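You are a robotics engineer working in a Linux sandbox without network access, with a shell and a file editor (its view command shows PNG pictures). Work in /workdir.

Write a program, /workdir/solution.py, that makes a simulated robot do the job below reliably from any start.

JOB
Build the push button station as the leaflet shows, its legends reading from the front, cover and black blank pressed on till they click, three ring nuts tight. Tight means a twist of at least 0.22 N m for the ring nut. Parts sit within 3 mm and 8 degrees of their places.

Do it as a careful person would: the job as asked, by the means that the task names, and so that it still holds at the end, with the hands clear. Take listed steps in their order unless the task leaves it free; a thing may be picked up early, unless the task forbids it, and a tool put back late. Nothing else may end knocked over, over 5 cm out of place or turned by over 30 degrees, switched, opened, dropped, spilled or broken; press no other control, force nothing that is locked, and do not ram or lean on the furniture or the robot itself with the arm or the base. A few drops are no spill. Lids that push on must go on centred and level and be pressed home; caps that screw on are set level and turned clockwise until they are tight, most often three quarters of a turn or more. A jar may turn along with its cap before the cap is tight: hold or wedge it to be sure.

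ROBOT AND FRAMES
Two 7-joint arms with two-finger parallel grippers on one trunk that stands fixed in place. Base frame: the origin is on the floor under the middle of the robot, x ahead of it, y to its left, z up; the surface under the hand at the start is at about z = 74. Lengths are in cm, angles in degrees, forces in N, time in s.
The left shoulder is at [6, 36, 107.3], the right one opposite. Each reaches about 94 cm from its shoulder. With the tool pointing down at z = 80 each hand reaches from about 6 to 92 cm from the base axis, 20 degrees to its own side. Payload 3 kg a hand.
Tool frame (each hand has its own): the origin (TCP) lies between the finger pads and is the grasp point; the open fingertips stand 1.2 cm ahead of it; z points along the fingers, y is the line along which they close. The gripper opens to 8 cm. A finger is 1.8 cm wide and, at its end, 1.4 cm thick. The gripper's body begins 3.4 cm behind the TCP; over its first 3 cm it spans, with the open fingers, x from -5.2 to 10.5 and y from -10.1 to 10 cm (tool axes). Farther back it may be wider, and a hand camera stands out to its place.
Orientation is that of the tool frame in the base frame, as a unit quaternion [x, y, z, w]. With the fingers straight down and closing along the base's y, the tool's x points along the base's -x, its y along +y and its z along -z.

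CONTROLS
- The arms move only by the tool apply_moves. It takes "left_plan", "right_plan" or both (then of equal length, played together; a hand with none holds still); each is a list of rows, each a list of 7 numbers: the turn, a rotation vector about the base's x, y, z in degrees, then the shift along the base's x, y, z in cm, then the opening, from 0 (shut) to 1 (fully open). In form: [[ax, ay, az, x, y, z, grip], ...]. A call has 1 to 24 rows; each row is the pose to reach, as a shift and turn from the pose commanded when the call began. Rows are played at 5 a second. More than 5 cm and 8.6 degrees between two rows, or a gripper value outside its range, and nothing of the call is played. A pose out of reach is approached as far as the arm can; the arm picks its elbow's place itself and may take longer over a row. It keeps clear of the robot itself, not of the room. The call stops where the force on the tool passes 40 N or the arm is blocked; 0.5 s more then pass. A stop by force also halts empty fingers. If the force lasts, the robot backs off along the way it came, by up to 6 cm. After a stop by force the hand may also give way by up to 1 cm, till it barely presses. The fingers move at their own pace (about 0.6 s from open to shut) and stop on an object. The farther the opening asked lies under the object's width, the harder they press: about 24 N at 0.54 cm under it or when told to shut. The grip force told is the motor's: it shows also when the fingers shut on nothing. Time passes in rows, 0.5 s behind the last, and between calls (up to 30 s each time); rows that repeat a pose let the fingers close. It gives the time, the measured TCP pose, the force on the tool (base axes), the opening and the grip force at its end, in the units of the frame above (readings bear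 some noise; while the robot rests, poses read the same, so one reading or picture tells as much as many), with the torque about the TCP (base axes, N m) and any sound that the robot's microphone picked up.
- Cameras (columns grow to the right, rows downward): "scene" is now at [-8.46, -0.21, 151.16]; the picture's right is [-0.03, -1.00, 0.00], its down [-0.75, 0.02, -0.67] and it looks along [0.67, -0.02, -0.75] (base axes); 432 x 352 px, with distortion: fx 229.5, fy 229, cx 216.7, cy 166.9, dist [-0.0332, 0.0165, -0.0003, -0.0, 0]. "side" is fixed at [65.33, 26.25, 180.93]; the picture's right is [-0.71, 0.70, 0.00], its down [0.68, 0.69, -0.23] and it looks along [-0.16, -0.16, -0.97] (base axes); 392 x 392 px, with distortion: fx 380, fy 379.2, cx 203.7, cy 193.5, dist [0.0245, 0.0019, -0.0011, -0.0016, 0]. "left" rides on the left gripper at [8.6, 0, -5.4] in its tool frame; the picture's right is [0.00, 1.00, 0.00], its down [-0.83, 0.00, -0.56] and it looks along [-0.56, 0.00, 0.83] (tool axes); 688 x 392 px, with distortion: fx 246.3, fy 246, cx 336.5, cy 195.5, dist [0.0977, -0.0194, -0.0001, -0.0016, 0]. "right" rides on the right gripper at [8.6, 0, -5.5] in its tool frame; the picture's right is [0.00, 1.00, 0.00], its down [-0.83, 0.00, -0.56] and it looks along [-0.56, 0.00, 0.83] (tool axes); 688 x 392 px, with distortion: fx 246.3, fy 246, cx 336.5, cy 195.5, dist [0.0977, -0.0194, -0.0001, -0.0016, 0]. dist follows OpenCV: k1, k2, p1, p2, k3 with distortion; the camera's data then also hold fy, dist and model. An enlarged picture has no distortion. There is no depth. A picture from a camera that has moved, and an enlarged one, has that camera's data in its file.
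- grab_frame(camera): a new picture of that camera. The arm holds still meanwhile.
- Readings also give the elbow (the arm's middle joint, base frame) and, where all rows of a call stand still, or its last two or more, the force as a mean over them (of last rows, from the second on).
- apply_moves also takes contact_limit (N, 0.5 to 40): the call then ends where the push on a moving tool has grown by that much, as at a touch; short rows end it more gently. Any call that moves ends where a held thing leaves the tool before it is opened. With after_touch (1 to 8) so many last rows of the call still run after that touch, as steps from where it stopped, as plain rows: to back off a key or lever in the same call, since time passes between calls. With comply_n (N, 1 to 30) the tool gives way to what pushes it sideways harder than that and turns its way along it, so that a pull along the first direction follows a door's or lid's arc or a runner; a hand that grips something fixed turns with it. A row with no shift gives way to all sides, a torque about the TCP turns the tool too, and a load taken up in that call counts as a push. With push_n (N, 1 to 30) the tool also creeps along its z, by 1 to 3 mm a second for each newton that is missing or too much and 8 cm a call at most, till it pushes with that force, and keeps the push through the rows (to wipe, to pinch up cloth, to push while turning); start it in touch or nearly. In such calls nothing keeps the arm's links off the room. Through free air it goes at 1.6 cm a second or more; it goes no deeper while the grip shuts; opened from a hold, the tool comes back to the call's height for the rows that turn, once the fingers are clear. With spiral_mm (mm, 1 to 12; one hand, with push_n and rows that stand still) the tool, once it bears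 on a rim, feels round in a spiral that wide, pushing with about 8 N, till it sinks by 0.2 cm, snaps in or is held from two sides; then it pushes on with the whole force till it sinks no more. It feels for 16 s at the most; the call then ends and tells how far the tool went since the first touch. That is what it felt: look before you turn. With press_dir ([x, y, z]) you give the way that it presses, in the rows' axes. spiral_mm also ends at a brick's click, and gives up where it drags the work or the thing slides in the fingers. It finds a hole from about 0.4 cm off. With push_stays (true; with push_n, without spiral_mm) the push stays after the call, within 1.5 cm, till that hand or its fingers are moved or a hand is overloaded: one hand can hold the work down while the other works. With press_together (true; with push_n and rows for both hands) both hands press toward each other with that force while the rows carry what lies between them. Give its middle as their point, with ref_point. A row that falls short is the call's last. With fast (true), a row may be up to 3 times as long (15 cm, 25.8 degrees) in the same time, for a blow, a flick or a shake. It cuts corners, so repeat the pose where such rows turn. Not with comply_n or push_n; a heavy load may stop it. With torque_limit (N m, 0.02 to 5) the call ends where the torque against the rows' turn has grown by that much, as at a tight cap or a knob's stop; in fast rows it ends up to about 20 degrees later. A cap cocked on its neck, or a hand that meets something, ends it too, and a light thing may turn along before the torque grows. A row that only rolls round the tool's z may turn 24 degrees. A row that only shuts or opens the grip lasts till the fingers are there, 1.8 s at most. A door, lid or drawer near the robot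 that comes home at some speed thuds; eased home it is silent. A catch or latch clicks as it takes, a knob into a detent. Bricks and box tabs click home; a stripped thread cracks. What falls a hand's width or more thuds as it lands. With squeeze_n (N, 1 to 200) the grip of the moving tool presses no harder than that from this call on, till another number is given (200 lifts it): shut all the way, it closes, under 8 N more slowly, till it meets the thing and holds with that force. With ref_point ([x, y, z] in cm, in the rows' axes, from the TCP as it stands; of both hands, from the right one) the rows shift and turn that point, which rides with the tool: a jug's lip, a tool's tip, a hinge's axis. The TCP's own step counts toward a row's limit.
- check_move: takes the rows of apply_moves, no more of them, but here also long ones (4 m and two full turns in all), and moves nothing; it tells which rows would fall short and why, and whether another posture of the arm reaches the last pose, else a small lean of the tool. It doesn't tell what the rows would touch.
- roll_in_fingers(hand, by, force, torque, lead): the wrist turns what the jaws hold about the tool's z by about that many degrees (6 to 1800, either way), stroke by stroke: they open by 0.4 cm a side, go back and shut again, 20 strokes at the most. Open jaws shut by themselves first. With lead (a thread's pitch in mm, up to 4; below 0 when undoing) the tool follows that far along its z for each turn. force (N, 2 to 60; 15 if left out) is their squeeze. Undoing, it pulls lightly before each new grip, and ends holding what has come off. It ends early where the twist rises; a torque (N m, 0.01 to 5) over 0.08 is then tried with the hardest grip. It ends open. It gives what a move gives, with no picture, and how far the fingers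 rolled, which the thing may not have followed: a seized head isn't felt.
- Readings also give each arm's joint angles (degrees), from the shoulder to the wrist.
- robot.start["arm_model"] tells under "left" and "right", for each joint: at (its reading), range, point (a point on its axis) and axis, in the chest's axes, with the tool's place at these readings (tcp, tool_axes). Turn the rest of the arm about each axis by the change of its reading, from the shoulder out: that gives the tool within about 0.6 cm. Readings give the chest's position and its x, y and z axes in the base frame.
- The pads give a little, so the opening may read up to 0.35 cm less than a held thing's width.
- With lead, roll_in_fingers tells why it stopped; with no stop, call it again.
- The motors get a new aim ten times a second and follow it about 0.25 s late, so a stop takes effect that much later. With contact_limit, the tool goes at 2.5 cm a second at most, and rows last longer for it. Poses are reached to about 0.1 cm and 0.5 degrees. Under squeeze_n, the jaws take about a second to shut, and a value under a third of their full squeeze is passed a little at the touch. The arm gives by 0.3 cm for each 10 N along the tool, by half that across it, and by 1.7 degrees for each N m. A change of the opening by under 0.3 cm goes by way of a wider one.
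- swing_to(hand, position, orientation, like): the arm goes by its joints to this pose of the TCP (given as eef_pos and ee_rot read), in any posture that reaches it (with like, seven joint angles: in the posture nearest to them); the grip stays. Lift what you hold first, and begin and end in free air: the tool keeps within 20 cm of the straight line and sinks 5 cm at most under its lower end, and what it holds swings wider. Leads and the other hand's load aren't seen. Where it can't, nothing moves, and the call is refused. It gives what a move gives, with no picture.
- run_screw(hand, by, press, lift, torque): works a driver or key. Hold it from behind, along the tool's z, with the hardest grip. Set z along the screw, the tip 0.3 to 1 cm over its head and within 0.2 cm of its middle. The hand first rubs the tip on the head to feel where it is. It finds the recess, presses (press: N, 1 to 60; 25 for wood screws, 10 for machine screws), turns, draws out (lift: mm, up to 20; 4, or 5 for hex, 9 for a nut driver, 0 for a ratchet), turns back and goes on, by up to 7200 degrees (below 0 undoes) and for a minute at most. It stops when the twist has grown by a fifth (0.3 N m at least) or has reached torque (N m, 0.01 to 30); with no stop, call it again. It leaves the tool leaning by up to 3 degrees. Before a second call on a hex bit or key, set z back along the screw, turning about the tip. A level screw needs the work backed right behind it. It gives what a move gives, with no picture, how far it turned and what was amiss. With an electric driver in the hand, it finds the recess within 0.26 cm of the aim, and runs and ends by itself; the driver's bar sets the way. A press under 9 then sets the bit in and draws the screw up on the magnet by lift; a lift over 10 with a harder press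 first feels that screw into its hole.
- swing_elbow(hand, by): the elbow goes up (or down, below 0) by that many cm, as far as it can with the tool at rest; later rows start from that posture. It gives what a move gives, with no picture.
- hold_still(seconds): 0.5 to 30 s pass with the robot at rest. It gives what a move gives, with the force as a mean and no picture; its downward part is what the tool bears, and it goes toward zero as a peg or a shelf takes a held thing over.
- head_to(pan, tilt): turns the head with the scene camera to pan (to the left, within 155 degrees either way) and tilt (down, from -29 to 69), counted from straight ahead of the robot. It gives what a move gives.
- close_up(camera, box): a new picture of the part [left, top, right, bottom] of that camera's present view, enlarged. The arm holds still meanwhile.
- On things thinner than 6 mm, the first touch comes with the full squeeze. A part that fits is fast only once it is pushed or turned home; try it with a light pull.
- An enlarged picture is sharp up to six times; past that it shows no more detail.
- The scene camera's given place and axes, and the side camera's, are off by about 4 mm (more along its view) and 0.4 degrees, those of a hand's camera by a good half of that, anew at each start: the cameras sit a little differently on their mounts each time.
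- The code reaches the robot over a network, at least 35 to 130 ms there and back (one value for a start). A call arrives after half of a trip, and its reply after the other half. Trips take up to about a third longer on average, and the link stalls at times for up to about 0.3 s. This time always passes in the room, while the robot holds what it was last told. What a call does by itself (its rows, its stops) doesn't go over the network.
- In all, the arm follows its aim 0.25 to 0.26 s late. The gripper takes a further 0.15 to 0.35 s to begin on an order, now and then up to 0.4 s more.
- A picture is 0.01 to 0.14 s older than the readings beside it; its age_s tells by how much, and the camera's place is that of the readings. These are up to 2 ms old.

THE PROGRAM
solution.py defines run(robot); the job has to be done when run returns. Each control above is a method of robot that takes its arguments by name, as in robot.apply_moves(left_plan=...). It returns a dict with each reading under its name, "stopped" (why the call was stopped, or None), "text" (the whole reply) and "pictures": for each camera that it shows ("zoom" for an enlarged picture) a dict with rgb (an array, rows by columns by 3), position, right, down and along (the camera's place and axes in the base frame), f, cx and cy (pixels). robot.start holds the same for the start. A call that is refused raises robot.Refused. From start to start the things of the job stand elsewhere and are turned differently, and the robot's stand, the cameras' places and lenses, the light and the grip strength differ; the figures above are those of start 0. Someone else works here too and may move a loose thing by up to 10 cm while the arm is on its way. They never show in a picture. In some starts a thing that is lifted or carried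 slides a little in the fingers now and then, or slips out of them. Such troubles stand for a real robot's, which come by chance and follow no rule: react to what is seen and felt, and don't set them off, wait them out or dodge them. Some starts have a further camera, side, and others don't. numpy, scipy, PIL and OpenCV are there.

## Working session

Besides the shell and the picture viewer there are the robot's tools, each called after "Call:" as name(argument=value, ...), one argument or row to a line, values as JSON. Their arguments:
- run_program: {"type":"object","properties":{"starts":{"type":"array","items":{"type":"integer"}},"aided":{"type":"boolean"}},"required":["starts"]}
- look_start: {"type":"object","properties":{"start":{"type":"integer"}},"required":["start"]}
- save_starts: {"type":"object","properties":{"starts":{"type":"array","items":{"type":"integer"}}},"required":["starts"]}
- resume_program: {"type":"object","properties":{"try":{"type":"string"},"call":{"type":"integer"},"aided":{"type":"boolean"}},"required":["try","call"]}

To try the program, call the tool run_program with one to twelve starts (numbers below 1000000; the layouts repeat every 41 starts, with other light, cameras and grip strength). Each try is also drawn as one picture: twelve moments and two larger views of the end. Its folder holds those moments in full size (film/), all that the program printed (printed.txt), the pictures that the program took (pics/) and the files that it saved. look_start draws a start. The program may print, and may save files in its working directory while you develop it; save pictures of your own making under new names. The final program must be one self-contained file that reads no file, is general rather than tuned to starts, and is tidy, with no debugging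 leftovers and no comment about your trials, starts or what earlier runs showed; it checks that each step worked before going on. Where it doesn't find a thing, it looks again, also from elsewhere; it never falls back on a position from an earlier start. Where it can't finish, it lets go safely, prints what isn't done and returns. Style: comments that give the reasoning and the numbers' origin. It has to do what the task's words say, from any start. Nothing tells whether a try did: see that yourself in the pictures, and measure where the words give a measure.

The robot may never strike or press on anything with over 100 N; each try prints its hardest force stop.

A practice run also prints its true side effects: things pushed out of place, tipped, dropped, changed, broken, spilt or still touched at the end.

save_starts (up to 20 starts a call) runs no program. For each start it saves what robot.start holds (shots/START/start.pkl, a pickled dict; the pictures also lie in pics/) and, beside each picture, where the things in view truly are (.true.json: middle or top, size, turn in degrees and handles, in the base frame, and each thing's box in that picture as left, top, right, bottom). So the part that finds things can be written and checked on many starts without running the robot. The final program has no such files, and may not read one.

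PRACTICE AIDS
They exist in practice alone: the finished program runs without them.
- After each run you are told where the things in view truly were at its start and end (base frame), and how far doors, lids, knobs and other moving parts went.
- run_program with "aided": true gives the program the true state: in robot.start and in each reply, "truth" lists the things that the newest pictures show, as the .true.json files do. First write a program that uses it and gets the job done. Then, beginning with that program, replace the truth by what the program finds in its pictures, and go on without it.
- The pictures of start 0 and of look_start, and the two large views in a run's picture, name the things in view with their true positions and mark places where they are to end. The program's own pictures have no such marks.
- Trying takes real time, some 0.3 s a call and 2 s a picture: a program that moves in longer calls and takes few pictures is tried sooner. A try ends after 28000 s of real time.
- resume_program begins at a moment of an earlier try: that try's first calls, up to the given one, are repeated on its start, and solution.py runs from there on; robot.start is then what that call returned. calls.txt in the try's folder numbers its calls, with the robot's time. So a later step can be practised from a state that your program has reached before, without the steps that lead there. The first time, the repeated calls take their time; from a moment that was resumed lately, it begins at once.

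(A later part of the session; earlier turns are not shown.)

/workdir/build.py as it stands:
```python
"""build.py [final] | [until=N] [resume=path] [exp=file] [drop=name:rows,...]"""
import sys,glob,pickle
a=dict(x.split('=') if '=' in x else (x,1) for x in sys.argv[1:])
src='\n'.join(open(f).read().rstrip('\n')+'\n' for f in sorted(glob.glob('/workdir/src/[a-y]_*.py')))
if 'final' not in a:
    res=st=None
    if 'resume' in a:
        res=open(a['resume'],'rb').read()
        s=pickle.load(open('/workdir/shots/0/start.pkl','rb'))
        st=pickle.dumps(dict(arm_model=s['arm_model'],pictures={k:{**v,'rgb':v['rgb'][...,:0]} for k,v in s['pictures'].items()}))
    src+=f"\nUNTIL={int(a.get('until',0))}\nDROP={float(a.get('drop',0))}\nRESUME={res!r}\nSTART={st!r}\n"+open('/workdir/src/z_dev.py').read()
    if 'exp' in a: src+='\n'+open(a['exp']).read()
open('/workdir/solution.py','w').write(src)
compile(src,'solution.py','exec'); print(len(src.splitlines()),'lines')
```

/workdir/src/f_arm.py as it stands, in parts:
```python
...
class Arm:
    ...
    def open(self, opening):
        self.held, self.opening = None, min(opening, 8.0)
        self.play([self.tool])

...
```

```bash
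cd /workdir && python3 build.py final && cmp solution.py old/solution_066.py && echo same; grep -H "STOP" runs/0[3-7]*/log.txt | grep -v -i "contact\|torque\|twist\|left the\|held\|spiral\|sank\|feel" | cut -c1-330 | tail -20; echo; grep -H "STOP" runs/0*/log.txt | grep -i "40 N\|passed\|overload" | cut -c1-330 | tail -20
```

```text
2146 lines
same
runs/048_start299/log.txt:[1924 2765s]   plan right pick [ 56.04 -27.08  76.29] y45.2 l0.3 w 3.8 place ('[ 56.   -27.    76.28] y45.0 l0.0', 0) STOPOVER
runs/048_start299/log.txt:[1960 2819s]   plan right pick [ 56.04 -27.04  76.26] y45.0 l0.3 w 3.8 place ('[ 56.   -27.    76.28] y45.0 l0.0', 0) STOPOVER
runs/048_start299/log.txt:[2002 2881s]   plan right pick [ 56.   -27.05  76.31] y45.3 l0.1 w 3.8 place ('[ 56.   -27.    76.28] y45.0 l0.0', 0) STOPOVER
runs/048_start299/log.txt:[2039 2934s]   plan right pick [ 55.99 -27.17  76.3 ] y44.5 l0.4 w 3.8 place ('[ 56.   -27.    76.28] y45.0 l0.0', 0) STOPOVER
runs/048_start299/log.txt:[2076 2987s]   plan right pick [ 56.07 -27.08  76.26] y45.4 l0.5 w 3.8 place ('[ 56.   -27.    76.28] y45.0 l0.0', 0) STOPOVER
runs/048_start299/log.txt:[2112 3040s]   plan right pick [ 56.07 -27.15  76.28] y45.5 l0.3 w 3.8 place ('[ 56.   -27.    76.28] y60.0 l0.0', 0) STOPOVER
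runs/048_start299/log.txt:[2150 3095s]   plan right pick [ 56.08 -27.06  76.26] y59.0 l0.7 w 3.8 place ('[ 56.   -27.    76.28] y45.0 l0.0', 0) STOPOVER
runs/048_start299/log.txt:[2193 3159s]   plan right pick [ 56.08 -26.94  76.3 ] y44.7 l0.1 w 3.8 place ('[ 56.   -27.    76.28] y45.0 l0.0', 0) STOPOVER
runs/048_start299/log.txt:[2230 3212s]   plan right pick [ 56.08 -27.08  76.29] y45.0 l0.3 w 3.8 place ('[ 56.   -27.    76.28] y45.0 l0.0', 0) STOPOVER
runs/048_start299/log.txt:[2267 3265s]   plan right pick [ 56.02 -26.96  76.26] y44.3 l0.6 w 3.8 place ('[ 56.   -27.    76.28] y45.0 l0.0', 0) STOPOVER
runs/048_start299/log.txt:[2305 3318s]   plan right pick [ 56.01 -27.05  76.28] y43.7 l0.3 w 3.8 place ('[ 56.   -27.    76.28] y45.0 l0.0', 0) STOPOVER
runs/048_start299/log.txt:[2341 3370s]   plan right pick [ 56.16 -27.07  76.28] y44.9 l0.3 w 3.8 place ('[ 56.   -27.    76.28] y45.0 l0.0', 0) STOPOVER
runs/048_start303/log.txt:[47 86s]   plan left pick [65.5  10.7  78.49] y-34.6 l10.5 w 2.98 place ('[56.   13.   80.27] y-90.0 l45.0', 0) STOPOVER
runs/048_start303/log.txt:[64 128s]   plan left pick [64.69 14.27 75.98] y-42.6 l2.3 w 2.98 place ('[34.35  0.6  76.79] y-150.0 l0.0', 90) STOPOVER
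runs/048_start306/log.txt:[40 77s]   plan left pick [68.79 14.36 75.85] y-171.6 l17.2 w 2.98 place ('[53.5  23.   80.05] y-60.0 l70.0', 0) STOPOVER
runs/050_start296/log.txt:[66 120s]   plan left pick [66.86 13.69 75.9 ] y145.7 l17.6 w 2.98 place ('[56.   13.   80.05] y-90.0 l70.0', 0) STOPOVER
runs/050_start308/log.txt:[113 204s]   plan left pick [66.78 15.08 75.88] y-23.9 l2.9 w 2.98 place ('[36.85 13.1  76.79] y-150.0 l0.0', 90) STOPOVER
runs/051_start322/log.txt:[138 264s]   plan left pick [34.21 -0.9  78.93] y178.6 l14.8 w 3.64 place ('[38.02 12.69 78.92] y-60.0 l15.0', 90) STOPOVER
runs/051_start322/log.txt:[165 336s]   plan right pick [32.6   8.17 80.47] y106.8 l23.1 w 3.6400000000000006 place ('[35.95 16.28 78.74] y120.0 l45.0', 90) STOPOVER
runs/065_start1005/log.txt:[90 158s]   plan left pick [66.71 14.97 75.96] y-22.9 l2.9 w 2.98 place ('[49.35 18.11 76.79] y-150.0 l0.0', 90) STOPOVER

runs/031_start14/log.txt:[890 1824s]   lower.feel l 23 {'contact_limit': 4} [47.81 -7.72 81.94] y-91.7 l13.0 F [0.4, -0.6, -2.3] Tz 0.02 w 5.6   STOP row 7 (left hand): contact {'stops so far': '2, the hardest at 40 N'}
runs/031_start14/log.txt:[898 1854s]   put_down.feel l 15 {'contact_limit': 3} [43.78 13.17 76.59] y-120.3 l13.5 F [-0.8, -0.1, -2.0] Tz 0.0 w 5.58   STOP row 10 (left hand): the force on the tool passed its limit at 40 N (the readings are from after the stop) {'stops so far': '3, the hardest at 40 N'}
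runs/031_start18/log.txt:[369 710s]   grip.feel r 9 {'contact_limit': 4} [ 48.17 -28.37  76.15] y1.6 l0.3 F [-0.4, -0.7, -0.8] Tz -0.01 w 5.6   STOP row 9 (right hand): the force on the tool passed its limit at 40 N (the readings are from after the stop) {'stops so far': '1, the hardest at 40 N'}
runs/031_start18/log.txt:[371 712s]   grip.feel r 8 {'contact_limit': 2} [ 48.15 -28.26  76.15] y1.5 l0.3 F [0.9, 0.1, 0.0] Tz 0.0 w 5.6   STOP row 2 (right hand): contact {'stops so far': '1, the hardest at 40 N'}
runs/031_start18/log.txt:[434 821s]   lower.feel r 13 {'contact_limit': 4} [57.84 -8.18 81.85] y-0.2 l0.6 F [0.0, -0.5, -0.4] Tz 0.0 w 3.74   STOP row 13 (right hand): contact {'stops so far': '1, the hardest at 40 N'}
runs/031_start18/log.txt:[467 905s]   screw.turn r 24 {'squeeze_n': 10, 'push_n': 3, 'torque_limit': 0.1} [57.68 -8.21 81.42] y-40.5 l0.3 F [1.2, -0.3, 1.0] Tz -0.1 w 3.79 g9.3  STOP row 23 (right hand): the torque grew by the amount asked {'stops so far': '1, the hardest at 40 N'}
runs/031_start18/log.txt:[505 952s]   lower.feel r 13 {'contact_limit': 4} [ 57.73 -14.67  82.28] y-0.3 l0.2 F [-0.8, -0.3, 1.1] Tz -0.03 w 3.72   STOP row 13 (right hand): contact {'stops so far': '1, the hardest at 40 N'}
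runs/031_start18/log.txt:[537 1034s]   screw.turn r 24 {'squeeze_n': 10, 'push_n': 3, 'torque_limit': 0.1} [ 57.65 -14.64  81.47] y-39.2 l0.3 F [0.4, -1.0, 0.8] Tz -0.08 w 3.76 g9.9  STOP row 22 (right hand): the torque grew by the amount asked {'stops so far': '1, the hardest at 40 N'}
runs/031_start18/log.txt:[575 1082s]   lower.feel r 13 {'contact_limit': 4} [ 57.63 -21.2   81.92] y-0.3 l0.5 F [0.3, -0.1, 0.6] Tz 0.01 w 3.75   STOP row 13 (right hand): contact {'stops so far': '1, the hardest at 40 N'}
runs/031_start18/log.txt:[608 1164s]   screw.turn r 20 {'squeeze_n': 10, 'push_n': 3, 'torque_limit': 0.1} [ 57.68 -21.22  81.5 ] y-44.0 l0.2 F [0.9, 1.6, 0.9] Tz -0.1 w 3.79 g10.0  STOP row 17 (right hand): the torque grew by the amount asked {'stops so far': '1, the hardest at 40 N'}
runs/031_start18/log.txt:[680 1303s]   put_down.feel l 16 {'contact_limit': 3} [48.59  8.   77.33] y-120.0 l35.3 F [0.5, -0.2, -0.1] Tz 0.03 w 3.65   STOP row 13 (left hand): contact {'stops so far': '1, the hardest at 40 N'}
runs/031_start18/log.txt:[728 1371s]   put_down.feel r 16 {'contact_limit': 3} [48.51  8.06 77.  ] y89.8 l0.2 F [0.5, -1.4, 0.0] Tz 0.01 w 3.66   STOP row 12 (right hand): contact {'stops so far': '1, the hardest at 40 N'}
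runs/031_start18/log.txt:[797 1467s]   put_down.feel r 15 {'contact_limit': 3} [58.46  5.41 76.89] y59.9 l0.0 F [-0.2, -0.8, 0.7] Tz 0.02 w 3.7   STOP row 12 (right hand): contact {'stops so far': '1, the hardest at 40 N'}
runs/031_start18/log.txt:[827 1528s]   lower.feel r 10 {'contact_limit': 4} [ 57.64 -27.69  81.13] y29.4 l0.3 F [1.3, 0.0, -3.2] Tz 0.01 w 3.66   STOP row 10 (right hand): contact {'heard': 'snap', 'stops so far': '1, the hardest at 40 N'}
runs/035_start94/log.txt:[99 177s]   carry.move l 23  [34.43 20.02 82.77] y-55.5 l1.0 F [-0.7, 0.7, -0.2] Tz 0.0 w 2.08   STOP row 7 (left hand): the force on the tool passed its limit at 44 N (the readings are from after the stop) {'stops so far': '1, the hardest at 44 N'}
runs/037_start129/log.txt:[141 243s]   make_room.drag r 16 {'push_n': 4, 'press_dir': [0, 0, -1]} [ 56.44 -12.98  78.57] y45.0 l0.3 F [-0.4, -0.3, 0.1] Tz 0.02 w 0.47   STOP row 6 (right hand): the force on the tool passed its limit at 40 N (the readings are from after the stop) {'stops so far': '1, the hardest at 40 N'}
runs/037_start129/log.txt:[158 266s]   lower.feel r 8 {'contact_limit': 4} [ 42.99 -13.1   82.94] y90.2 l0.0 F [-0.1, -0.2, -1.5] Tz 0.05 w 5.58   STOP row 8 (right hand): contact {'stops so far': '1, the hardest at 40 N'}
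runs/037_start129/log.txt:[161 270s]   lower.feel r 23 {'contact_limit': 4} [ 42.86 -13.07  82.02] y90.3 l0.3 F [1.5, 1.3, -1.4] Tz -0.03 w 5.58   STOP row 8 (right hand): contact {'stops so far': '1, the hardest at 40 N'}
runs/037_start129/log.txt:[163 276s]   lower.press r 6 {'push_n': 5, 'press_dir': [0, 0, -1], 'spiral_mm': 2} [ 42.97 -12.98  80.74] y90.2 l2.0 F [0.0, 1.8, -3.5] Tz -0.15 w 5.58   STOP row 6 (right hand): it sank and bears again, or is held from two sides {'the right tool went since the first touch': [0.07, 0.11, -1.19], 'heard
runs/037_start129/log.txt:[175 295s]   lower.feel r 23 {'contact_limit': 4} [ 42.92 -13.    80.72] y89.8 l2.1 F [0.6, -0.5, -4.9] Tz 0.0 w 5.58   STOP row 23 (right hand): contact {'heard': 'snap', 'stops so far': '1, the hardest at 40 N'}
```

```bash
cd /workdir && python3 - <<'E'
L=[l.split() for l in open('runs/069_start639/calls.txt')]
t0=0;out=[]
for n,t,_,k in L:
    t=float(t); out.append({'apply_moves':'','check_move':'c','close_up':f'\n[{n} {t:.0f}s]P','head_to':'H','hold_still':'h','swing_to':'S'}[k]+(f'{t-t0:.1f}' if k=='apply_moves' else '')); t0=t
print(' '.join(out))
E
```

```text
4.3 4.6 H h 
[5 11s]P 
[6 11s]P 
[7 11s]P 
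[8 12s]P c 5.4 1.6 
[12 32s]P 5.8 1.6 H h 
[17 41s]P 
[18 41s]P 
[19 41s]P 
[20 42s]P c 6.2 2.7 
[24 52s]P c 4.6 
[27 58s]P c 3.9 
[30 62s]P c 3.0 
[33 66s]P 5.8 1.8 c 5.3 
[38 79s]P c 2.6 
[41 82s]P c 3.4 
[44 86s]P c 4.2 
[47 90s]P 5.8 c 5.4 1.0 
[52 103s]P c 4.0 
[55 108s]P 5.8 1.2 c 5.2 
[60 120s]P 5.8 c 5.4 1.0 
[65 133s]P c 2.2 
[68 135s]P c 5.1 
[71 141s]P c 4.2 
[74 163s]P 1.7 2.4 1.1 1.7 1.6 c 5.4 1.6 
[83 179s]P 1.3 3.0 1.0 1.7 1.8 1.2 1.6 1.4 
[92 192s]P c 3.2 
[95 196s]P c 2.1 
[98 199s]P 1.3 2.4 1.0 1.8 1.6 c 5.4 0.8 
[107 214s]P 1.3 3.0 3.5 1.2 1.6 1.4 
[114 226s]P 5.9 1.6 c 4.2 
[119 238s]P c 3.8 
[122 244s]P 1.4 2.4 1.0 1.7 1.6 c 4.3 
[130 257s]P 1.3 3.0 1.0 3.4 1.2 1.6 1.4 
[138 270s]P c 2.1 
[141 273s]P c 4.0 
[144 278s]P 1.3 2.5 1.0 1.1 1.7 1.6 c 2.0 
[153 289s]P 1.6 2.2 1.0 1.0 1.0 1.0 1.0 5.3 2.6 2.6 2.8 1.2 1.6 1.4 
[168 316s]P c 3.8 
[171 320s]P c 1.8 
[174 323s]P 1.2 2.4 1.0 1.0 1.7 1.6 c 5.4 0.8 
[184 339s]P 1.3 2.4 1.0 1.0 3.5 1.2 1.6 1.4 
[193 352s]P c 4.0 
[196 357s]P c 1.8 
[199 360s]P 1.2 2.4 1.2 1.6 c 5.0 
[206 372s]P 1.3 2.4 1.0 1.0 3.4 1.2 1.6 1.4 
[215 385s]P c 2.8 
[218 388s]P c 1.8 
[221 391s]P 1.3 2.4 1.0 1.7 1.6 c 4.6 
[229 404s]P 1.2 2.4 1.0 1.0 1.0 1.0 1.0 3.4 1.5 1.6 1.4 
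[241 421s]P c 2.2 
[244 424s]P c 4.2 
[247 429s]P 1.3 2.4 1.2 1.6 c 4.0 
[254 440s]P 1.2 2.4 1.0 1.0 3.3 1.8 3.4 1.2 3.9 2.2 5.3 1.3 3.8 2.2 5.4 1.0 3.8 2.0 5.4 1.0 3.8 2.0 4.6 1.2 3.8 1.0 2.0 5.5 1.2 3.9 2.0 5.3 1.3 0.8 0.8 0.8 0.8 0.8 0.8 0.8 0.8 0.8 0.8 0.8 0.8 1.2 1.6 1.4 
[303 544s]P c 3.3 
[306 548s]P c 2.8 
[309 552s]P 1.3 2.4 1.0 1.9 1.6 c 5.4 0.8 
[318 567s]P 1.4 2.6 1.0 1.0 1.0 1.0 1.0 2.3 1.8 1.8 2.6 1.6 3.8 1.0 1.0 2.0 5.2 1.3 3.7 2.0 5.5 1.7 3.8 1.0 2.4 5.4 1.4 3.8 1.0 2.2 4.6 1.2 3.8 2.0 5.5 1.0 3.7 1.1 1.0 1.0 2.2 7.2 1.4 0.8 0.8 0.8 0.8 0.8 0.8 0.8 0.8 0.8 0.8 0.8 0.8 0.8 1.0 1.6 1.4 
[378 685s]P c 3.3 
[381 689s]P c 2.8 
[384 693s]P 1.3 2.4 1.0 1.7 1.6 c 4.6 
[392 706s]P 1.4 2.4 1.0 1.0 1.0 1.0 3.4 1.8 2.8 1.6 3.8 1.0 1.0 2.0 5.2 1.5 3.8 1.0 2.0 5.4 1.6 3.8 1.0 1.1 2.2 5.4 1.6 3.8 1.0 1.0 2.0 4.6 1.7 3.8 1.0 2.0 5.4 1.6 3.8 1.0 1.0 2.0 7.6 1.3 0.8 0.8 0.8 0.8 0.8 0.8 0.8 0.8 0.8 0.8 0.8 0.8 0.8 1.6 1.6 1.4 
[453 826s]P 5.9 0.8 S c 5.4 0.8 
[460 842s]P c 2.6 
[463 846s]P 1.2 2.4 1.0 1.0 1.7 1.6 c 5.4 1.2 
[473 862s]P 1.4 2.2 1.0 1.1 1.0 1.0 2.1 1.8 1.7 1.4 1.6 1.4 
[486 880s]P 5.7 2.6
```

```bash
cd /workdir && grep -H "passed its limit" runs/0[3-7]*/log.txt | sed -e 's/the force on the tool passed its limit//' -e 's/(the readings.*//' | cut -c6-190 | tail -22; echo; for r in runs/06[6-9]_start*; do python3 - $r <<'E'
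import sys
L=[l.split() for l in open(sys.argv[1]+'/calls.txt')]
t=[float(l[1]) for l in L]
x=[f'{t[i]-t[i-1]:.1f}' for i in range(2,len(L)-1) if L[i][3]==L[i-1][3]==L[i-2][3]==L[i+1][3]=='apply_moves' and t[i]-t[i-1]>6.3]
if x: print(sys.argv[1][-3:],x,end='; ')
E
done
```

```text
031_start14/log.txt:[361 678s]   put_down.feel l 15 {'contact_limit': 3} [43.78 13.27 76.44] y-120.6 l6.7 F [-0.5, 0.2, -1.4] Tz -0.04 w 5.6   STOP row 10 (left hand):  at 40 N 
031_start14/log.txt:[430 831s]   put_down.feel l 15 {'contact_limit': 3} [43.74 13.26 76.58] y-120.4 l12.7 F [-0.2, 0.4, -1.6] Tz 0.01 w 5.61   STOP row 10 (left hand):  at 40 N 
031_start14/log.txt:[898 1854s]   put_down.feel l 15 {'contact_limit': 3} [43.78 13.17 76.59] y-120.3 l13.5 F [-0.8, -0.1, -2.0] Tz 0.0 w 5.58   STOP row 10 (left hand):  at 40 N 
031_start18/log.txt:[369 710s]   grip.feel r 9 {'contact_limit': 4} [ 48.17 -28.37  76.15] y1.6 l0.3 F [-0.4, -0.7, -0.8] Tz -0.01 w 5.6   STOP row 9 (right hand):  at 40 N 
035_start94/log.txt:[99 177s]   carry.move l 23  [34.43 20.02 82.77] y-55.5 l1.0 F [-0.7, 0.7, -0.2] Tz 0.0 w 2.08   STOP row 7 (left hand):  at 44 N 
037_start129/log.txt:[141 243s]   make_room.drag r 16 {'push_n': 4, 'press_dir': [0, 0, -1]} [ 56.44 -12.98  78.57] y45.0 l0.3 F [-0.4, -0.3, 0.1] Tz 0.02 w 0.47   STOP row 6 (right han

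600 ['8.5']; 601 ['7.2', '8.7', '7.1', '6.3']; 602 ['6.9', '6.4']; 603 ['6.6', '6.7', '7.0']; 604 ['6.7']; 605 ['6.6', '7.6']; 606 ['7.9', '18.4', '7.0']; 607 ['6.6', '6.5', '7.2']; 608 ['17.8', '8.6', '6.4', '7.2']; 609 ['7.5']; 615 ['6.5', '8.0']; 616 ['6.6', '7.4', '17.5', '7.5']; 617 ['7.0', '7.1']; 618 ['6.8', '6.7', '6.6']; 619 ['6.9', '6.9']; 620 ['6.6', '6.8', '7.1']; 621 ['6.7', '7.0']; 622 ['7.5']; 623 ['8.1', '6.4', '6.6']; 624 ['18.6', '6.7', '7.1']; 625 ['7.2']; 626 ['6.8']; 627 ['18.2', '6.5', '8.0']; 628 ['7.4', '6.6']; 629 ['7.7', '7.7']; 630 ['8.1', '7.3']; 632 ['15.1', '8.4']; 633 ['6.9']; 634 ['6.3', '6.6', '6.8', '7.1']; 610 ['7.0', '6.9']; 611 ['7.0', '6.6', '17.6', '8.6']; 612 ['7.4', '17.6', '7.4']; 613 ['10.8', '7.1']; 614 ['6.6', '8.2', '7.9']; 635 ['19.4', '6.5']; 636 ['6.4', '6.8', '7.8']; 637 ['6.5', '6.8']; 638 ['6.9']; 639 ['7.2', '7.6']; 640 ['7.9', '6.7', '7.0']; 
```

```bash
cd /workdir && python3 - <<'E'
import glob,re
for r in sorted(glob.glob('runs/06[6-9]_start*'))+glob.glob('runs/052_start40[0-8]')+glob.glob('runs/042_start30'):
    L=[l.split() for l in open(r+'/calls.txt')]
    t=[0]+[float(l[1]) for l in L]
    s=' '.join(f'{t[i+1]-t[i]:.1f}' if l[3]=='apply_moves' else l[3][:2] for i,l in enumerate(L))
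    m=re.findall(r'\S+ (?:2\.[5-9] ){2,}\S+',s)
    if m: print(r[5:],m)
E
grep -h "fasten.press.*push_n': \(12\|20\)" runs/0[5-7]*/log.txt | cut -c1-200 | tail -8
```

```text
066_start608 ['4.1 2.6 2.6 1.7']
067_start615 ['4.3 2.6 2.6 2.6 1.9']
067_start619 ['5.1 2.5 2.6 2.5 2.0']
067_start624 ['1.0 2.9 2.7 1.9']
068_start626 ['5.1 2.5 2.7 2.0']
068_start631 ['1.0 2.5 2.6 1.9']
068_start632 ['5.3 2.6 2.6 2.0']
069_start611 ['4.9 2.6 2.6 2.6 1.8']
069_start639 ['5.3 2.6 2.6 2.8 1.2']
069_start640 ['ch 2.6 2.9 1.5']
052_start407 ['1.0 2.7 2.5 1.6']
052_start403 ['5.1 2.6 2.5 1.4']
[148 252s]   fasten.press r 10 {'push_n': 12, 'press_dir': [0, 0, -1]} [ 43.01 -17.87  80.13] y89.8 l4.6 F [-4.2, 0.3, 9.9] Tz 0.19 w 5.56    {'heard': 'snap'}
[143 238s]   fasten.press r 10 {'push_n': 12, 'press_dir': [0, 0, -1]} [47.98 -3.02 80.14] y90.0 l0.4 F [-2.6, -0.2, 9.9] Tz -0.06 w 5.61    {'heard': 'snap'}
```

```bash
cd /workdir && md5sum solution.py && sed -n 1,22p solution.py && grep -n -i -E "#.*(earlier|practice|tried|tries|run [0-9]|starts|debug|todo)|\"\"\".*(earlier|practice|starts|debug)" solution.py | cut -c1-170; grep -n "print(" solution.py | cut -c1-140; grep -n -E "^(import|from) " solution.py
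```

```text
558aa69803c3c823e9bf5fdd4ba8efc1  solution.py
"""Builds the push button station: operators, cover, legend plates, ring nuts, blank.

Every part is described as a few prisms. The same description serves to find
the part by its colours, to measure its pose by its edges (on the bench and in
the fingers) and to keep the hand clear of it. Lengths are in cm, angles in
degrees, forces in N, torques in N m; a pose is a 4 x 4 matrix.
"""
from collections import Counter, namedtuple
from contextlib import suppress
from functools import cached_property, lru_cache
from itertools import product

import cv2
import numpy as np
from scipy import ndimage, spatial
from scipy.spatial.transform import Rotation


# ---------------------------------------------------------------- poses

def pose(place=(0, 0, 0), turn=(0, 0, 0)):
    """Pose from a place and a rotation vector; both may be stacks."""
1634:                print('Setback:', setback)
2141:        print('Gave up:', reason)
2146:    print('Not done: ' + ', '.join(undone) if undone else 'The station is built.')
8:from collections import Counter, namedtuple
9:from contextlib import suppress
10:from functools import cached_property, lru_cache
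11:from itertools import product
13:import cv2
14:import numpy as np
15:from scipy import ndimage, spatial
16:from scipy.spatial.transform import Rotation
```

Call:
run_program(
  starts=[721,750],
  aided=false,
)

```text
start 721: the program ran to its end; ended at 826 s after 445 calls; force stops 0; side effects: none; picture: runs/071_start721/film.png
truly, at the start (base frame, cm): white button operator middle [81.9, 17.1, 77.4], turned -8.0 degrees; white legend plate middle [49.0, -33.0, 75.9], turned -90.0 degrees; green button operator middle [74.0, 33.7, 77.4], turned 75.0 degrees; green legend plate middle [49.0, -40.0, 75.9], turned -90.0 degrees; red button operator middle [47.2, -15.4, 78.3], turned 175.0 degrees; red legend plate middle [49.0, -26.0, 75.9], turned -90.0 degrees; station cover middle [69.8, -8.0, 76.5], turned -90.0 degrees; ring nut middle [59.4, -25.8, 75.4], turned 48.0 degrees; ring nut middle [65.0, -33.7, 75.4], turned -90.0 degrees; ring nut middle [60.0, -39.9, 75.4], turned -90.0 degrees; black hole blank middle [70.0, 12.0, 75.7], turned -90.0 degrees; station box middle [58.0, -7.0, 76.8], turned -90.0 degrees; green kit board middle [59.0, -8.0, 75.0], turned -90.0 degrees; blue work shirt middle [71.7, -57.7, 78.4]; leaflet middle [90.0, -12.5, 87.3], turned -92.0 degrees
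truly, at the end (base frame, cm): white button operator middle [57.6, 1.8, 79.0], turned 88.0 degrees; white legend plate middle [58.2, 1.8, 79.9], turned -90.0 degrees; green button operator middle [57.6, -4.7, 79.0], turned -2.0 degrees; green legend plate middle [58.2, -4.7, 79.9], turned -90.0 degrees; red button operator middle [57.6, -11.3, 79.0], turned 89.0 degrees; red legend plate middle [58.2, -11.3, 79.9], turned -91.0 degrees; station cover middle [58.0, -8.0, 79.1], turned -90.0 degrees; ring nut middle [57.6, -11.3, 80.6], turned -58.0 degrees; ring nut middle [57.6, -4.7, 80.6], turned -147.0 degrees; ring nut middle [57.6, 1.8, 80.6], turned -12.0 degrees; black hole blank middle [57.6, -17.7, 79.9], turned -169.0 degrees
The station is built.

start 750: the program ran to its end; ended at 891 s after 469 calls; force stops 0; side effects: none; picture: runs/071_start750/film.png
truly, at the start (base frame, cm): white button operator middle [57.8, 29.8, 78.3], turned -97.0 degrees; white legend plate middle [34.0, -23.0, 75.9], turned -90.0 degrees; green button operator middle [40.3, 35.5, 78.3], turned 140.0 degrees; green legend plate middle [34.0, -30.0, 75.9], turned -90.0 degrees; red button operator middle [35.8, -8.4, 78.3], turned 21.0 degrees; red legend plate middle [34.0, -16.0, 75.9], turned -90.0 degrees; station cover middle [54.8, 2.0, 76.5], turned -90.0 degrees; ring nut middle [43.3, -16.2, 75.4], turned -30.0 degrees; ring nut middle [50.0, -23.7, 75.4], turned -90.0 degrees; ring nut middle [45.0, -29.9, 75.4], turned -90.0 degrees; black hole blank middle [55.0, 22.0, 75.7], turned -90.0 degrees; leaflet middle [76.3, 12.9, 87.3], turned -95.0 degrees; blue work shirt middle [56.7, -47.7, 78.4]; station box middle [43.0,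 3.0, 76.8], turned -90.0 degrees; green kit board middle [44.0, 2.0, 75.0], turned -90.0 degrees
truly, at the end (base frame, cm): white button operator middle [42.6, 11.8, 79.0], turned -92.0 degrees; white legend plate middle [43.2, 11.8, 79.9], turned -90.0 degrees; green button operator middle [42.6, 5.3, 79.0], turned -1.0 degrees; green legend plate middle [43.2, 5.3, 79.9], turned -91.0 degrees; red button operator middle [42.6, -1.2, 79.0], turned 89.0 degrees; red legend plate middle [43.2, -1.2, 79.9], turned -91.0 degrees; station cover middle [43.0, 2.0, 79.1], turned -90.0 degrees; ring nut middle [42.6, -1.2, 80.6], turned -148.0 degrees; ring nut middle [42.6, 11.8, 80.6], turned -12.0 degrees; ring nut middle [42.6, 5.3, 80.6], turned 77.0 degrees; black hole blank middle [42.6, -7.7, 79.9], turned 172.0 degrees; orange relay middle [51.9, -77.2, 77.7], turned -90.0 degrees; blue topped relay middle [51.9, -83.8, 77.7], turned -90.0 degrees; blue work shirt middle [56.7, -47.7, 78.4]; grey timer middle [58.5, -77.2, 77.9], turned -90.0 degrees
The station is built.
```

```bash
cd /workdir && cmp solution.py old/solution_066.py && echo same; F=$(ls runs/06[6-9]_start*/printed.txt runs/071_start*/printed.txt); echo tries $(echo $F | wc -w) built $(grep -l "station is built" $F | wc -l); for p in "slipped out" "has slid" "slipped out\|has slid" "no longer where" "shut to" "finger caught\|finger met"; do echo "$p: $(cat $F | grep -c "$p") events in $(grep -l "$p" $F | wc -l) tries"; done; cat $F | grep -c Setback
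```

```text
same
tries 43 built 43
slipped out: 18 events in 12 tries
has slid: 4 events in 4 tries
slipped out\|has slid: 22 events in 13 tries
no longer where: 7 events in 7 tries
shut to: 3 events in 3 tries
finger caught\|finger met: 2 events in 2 tries
34
```

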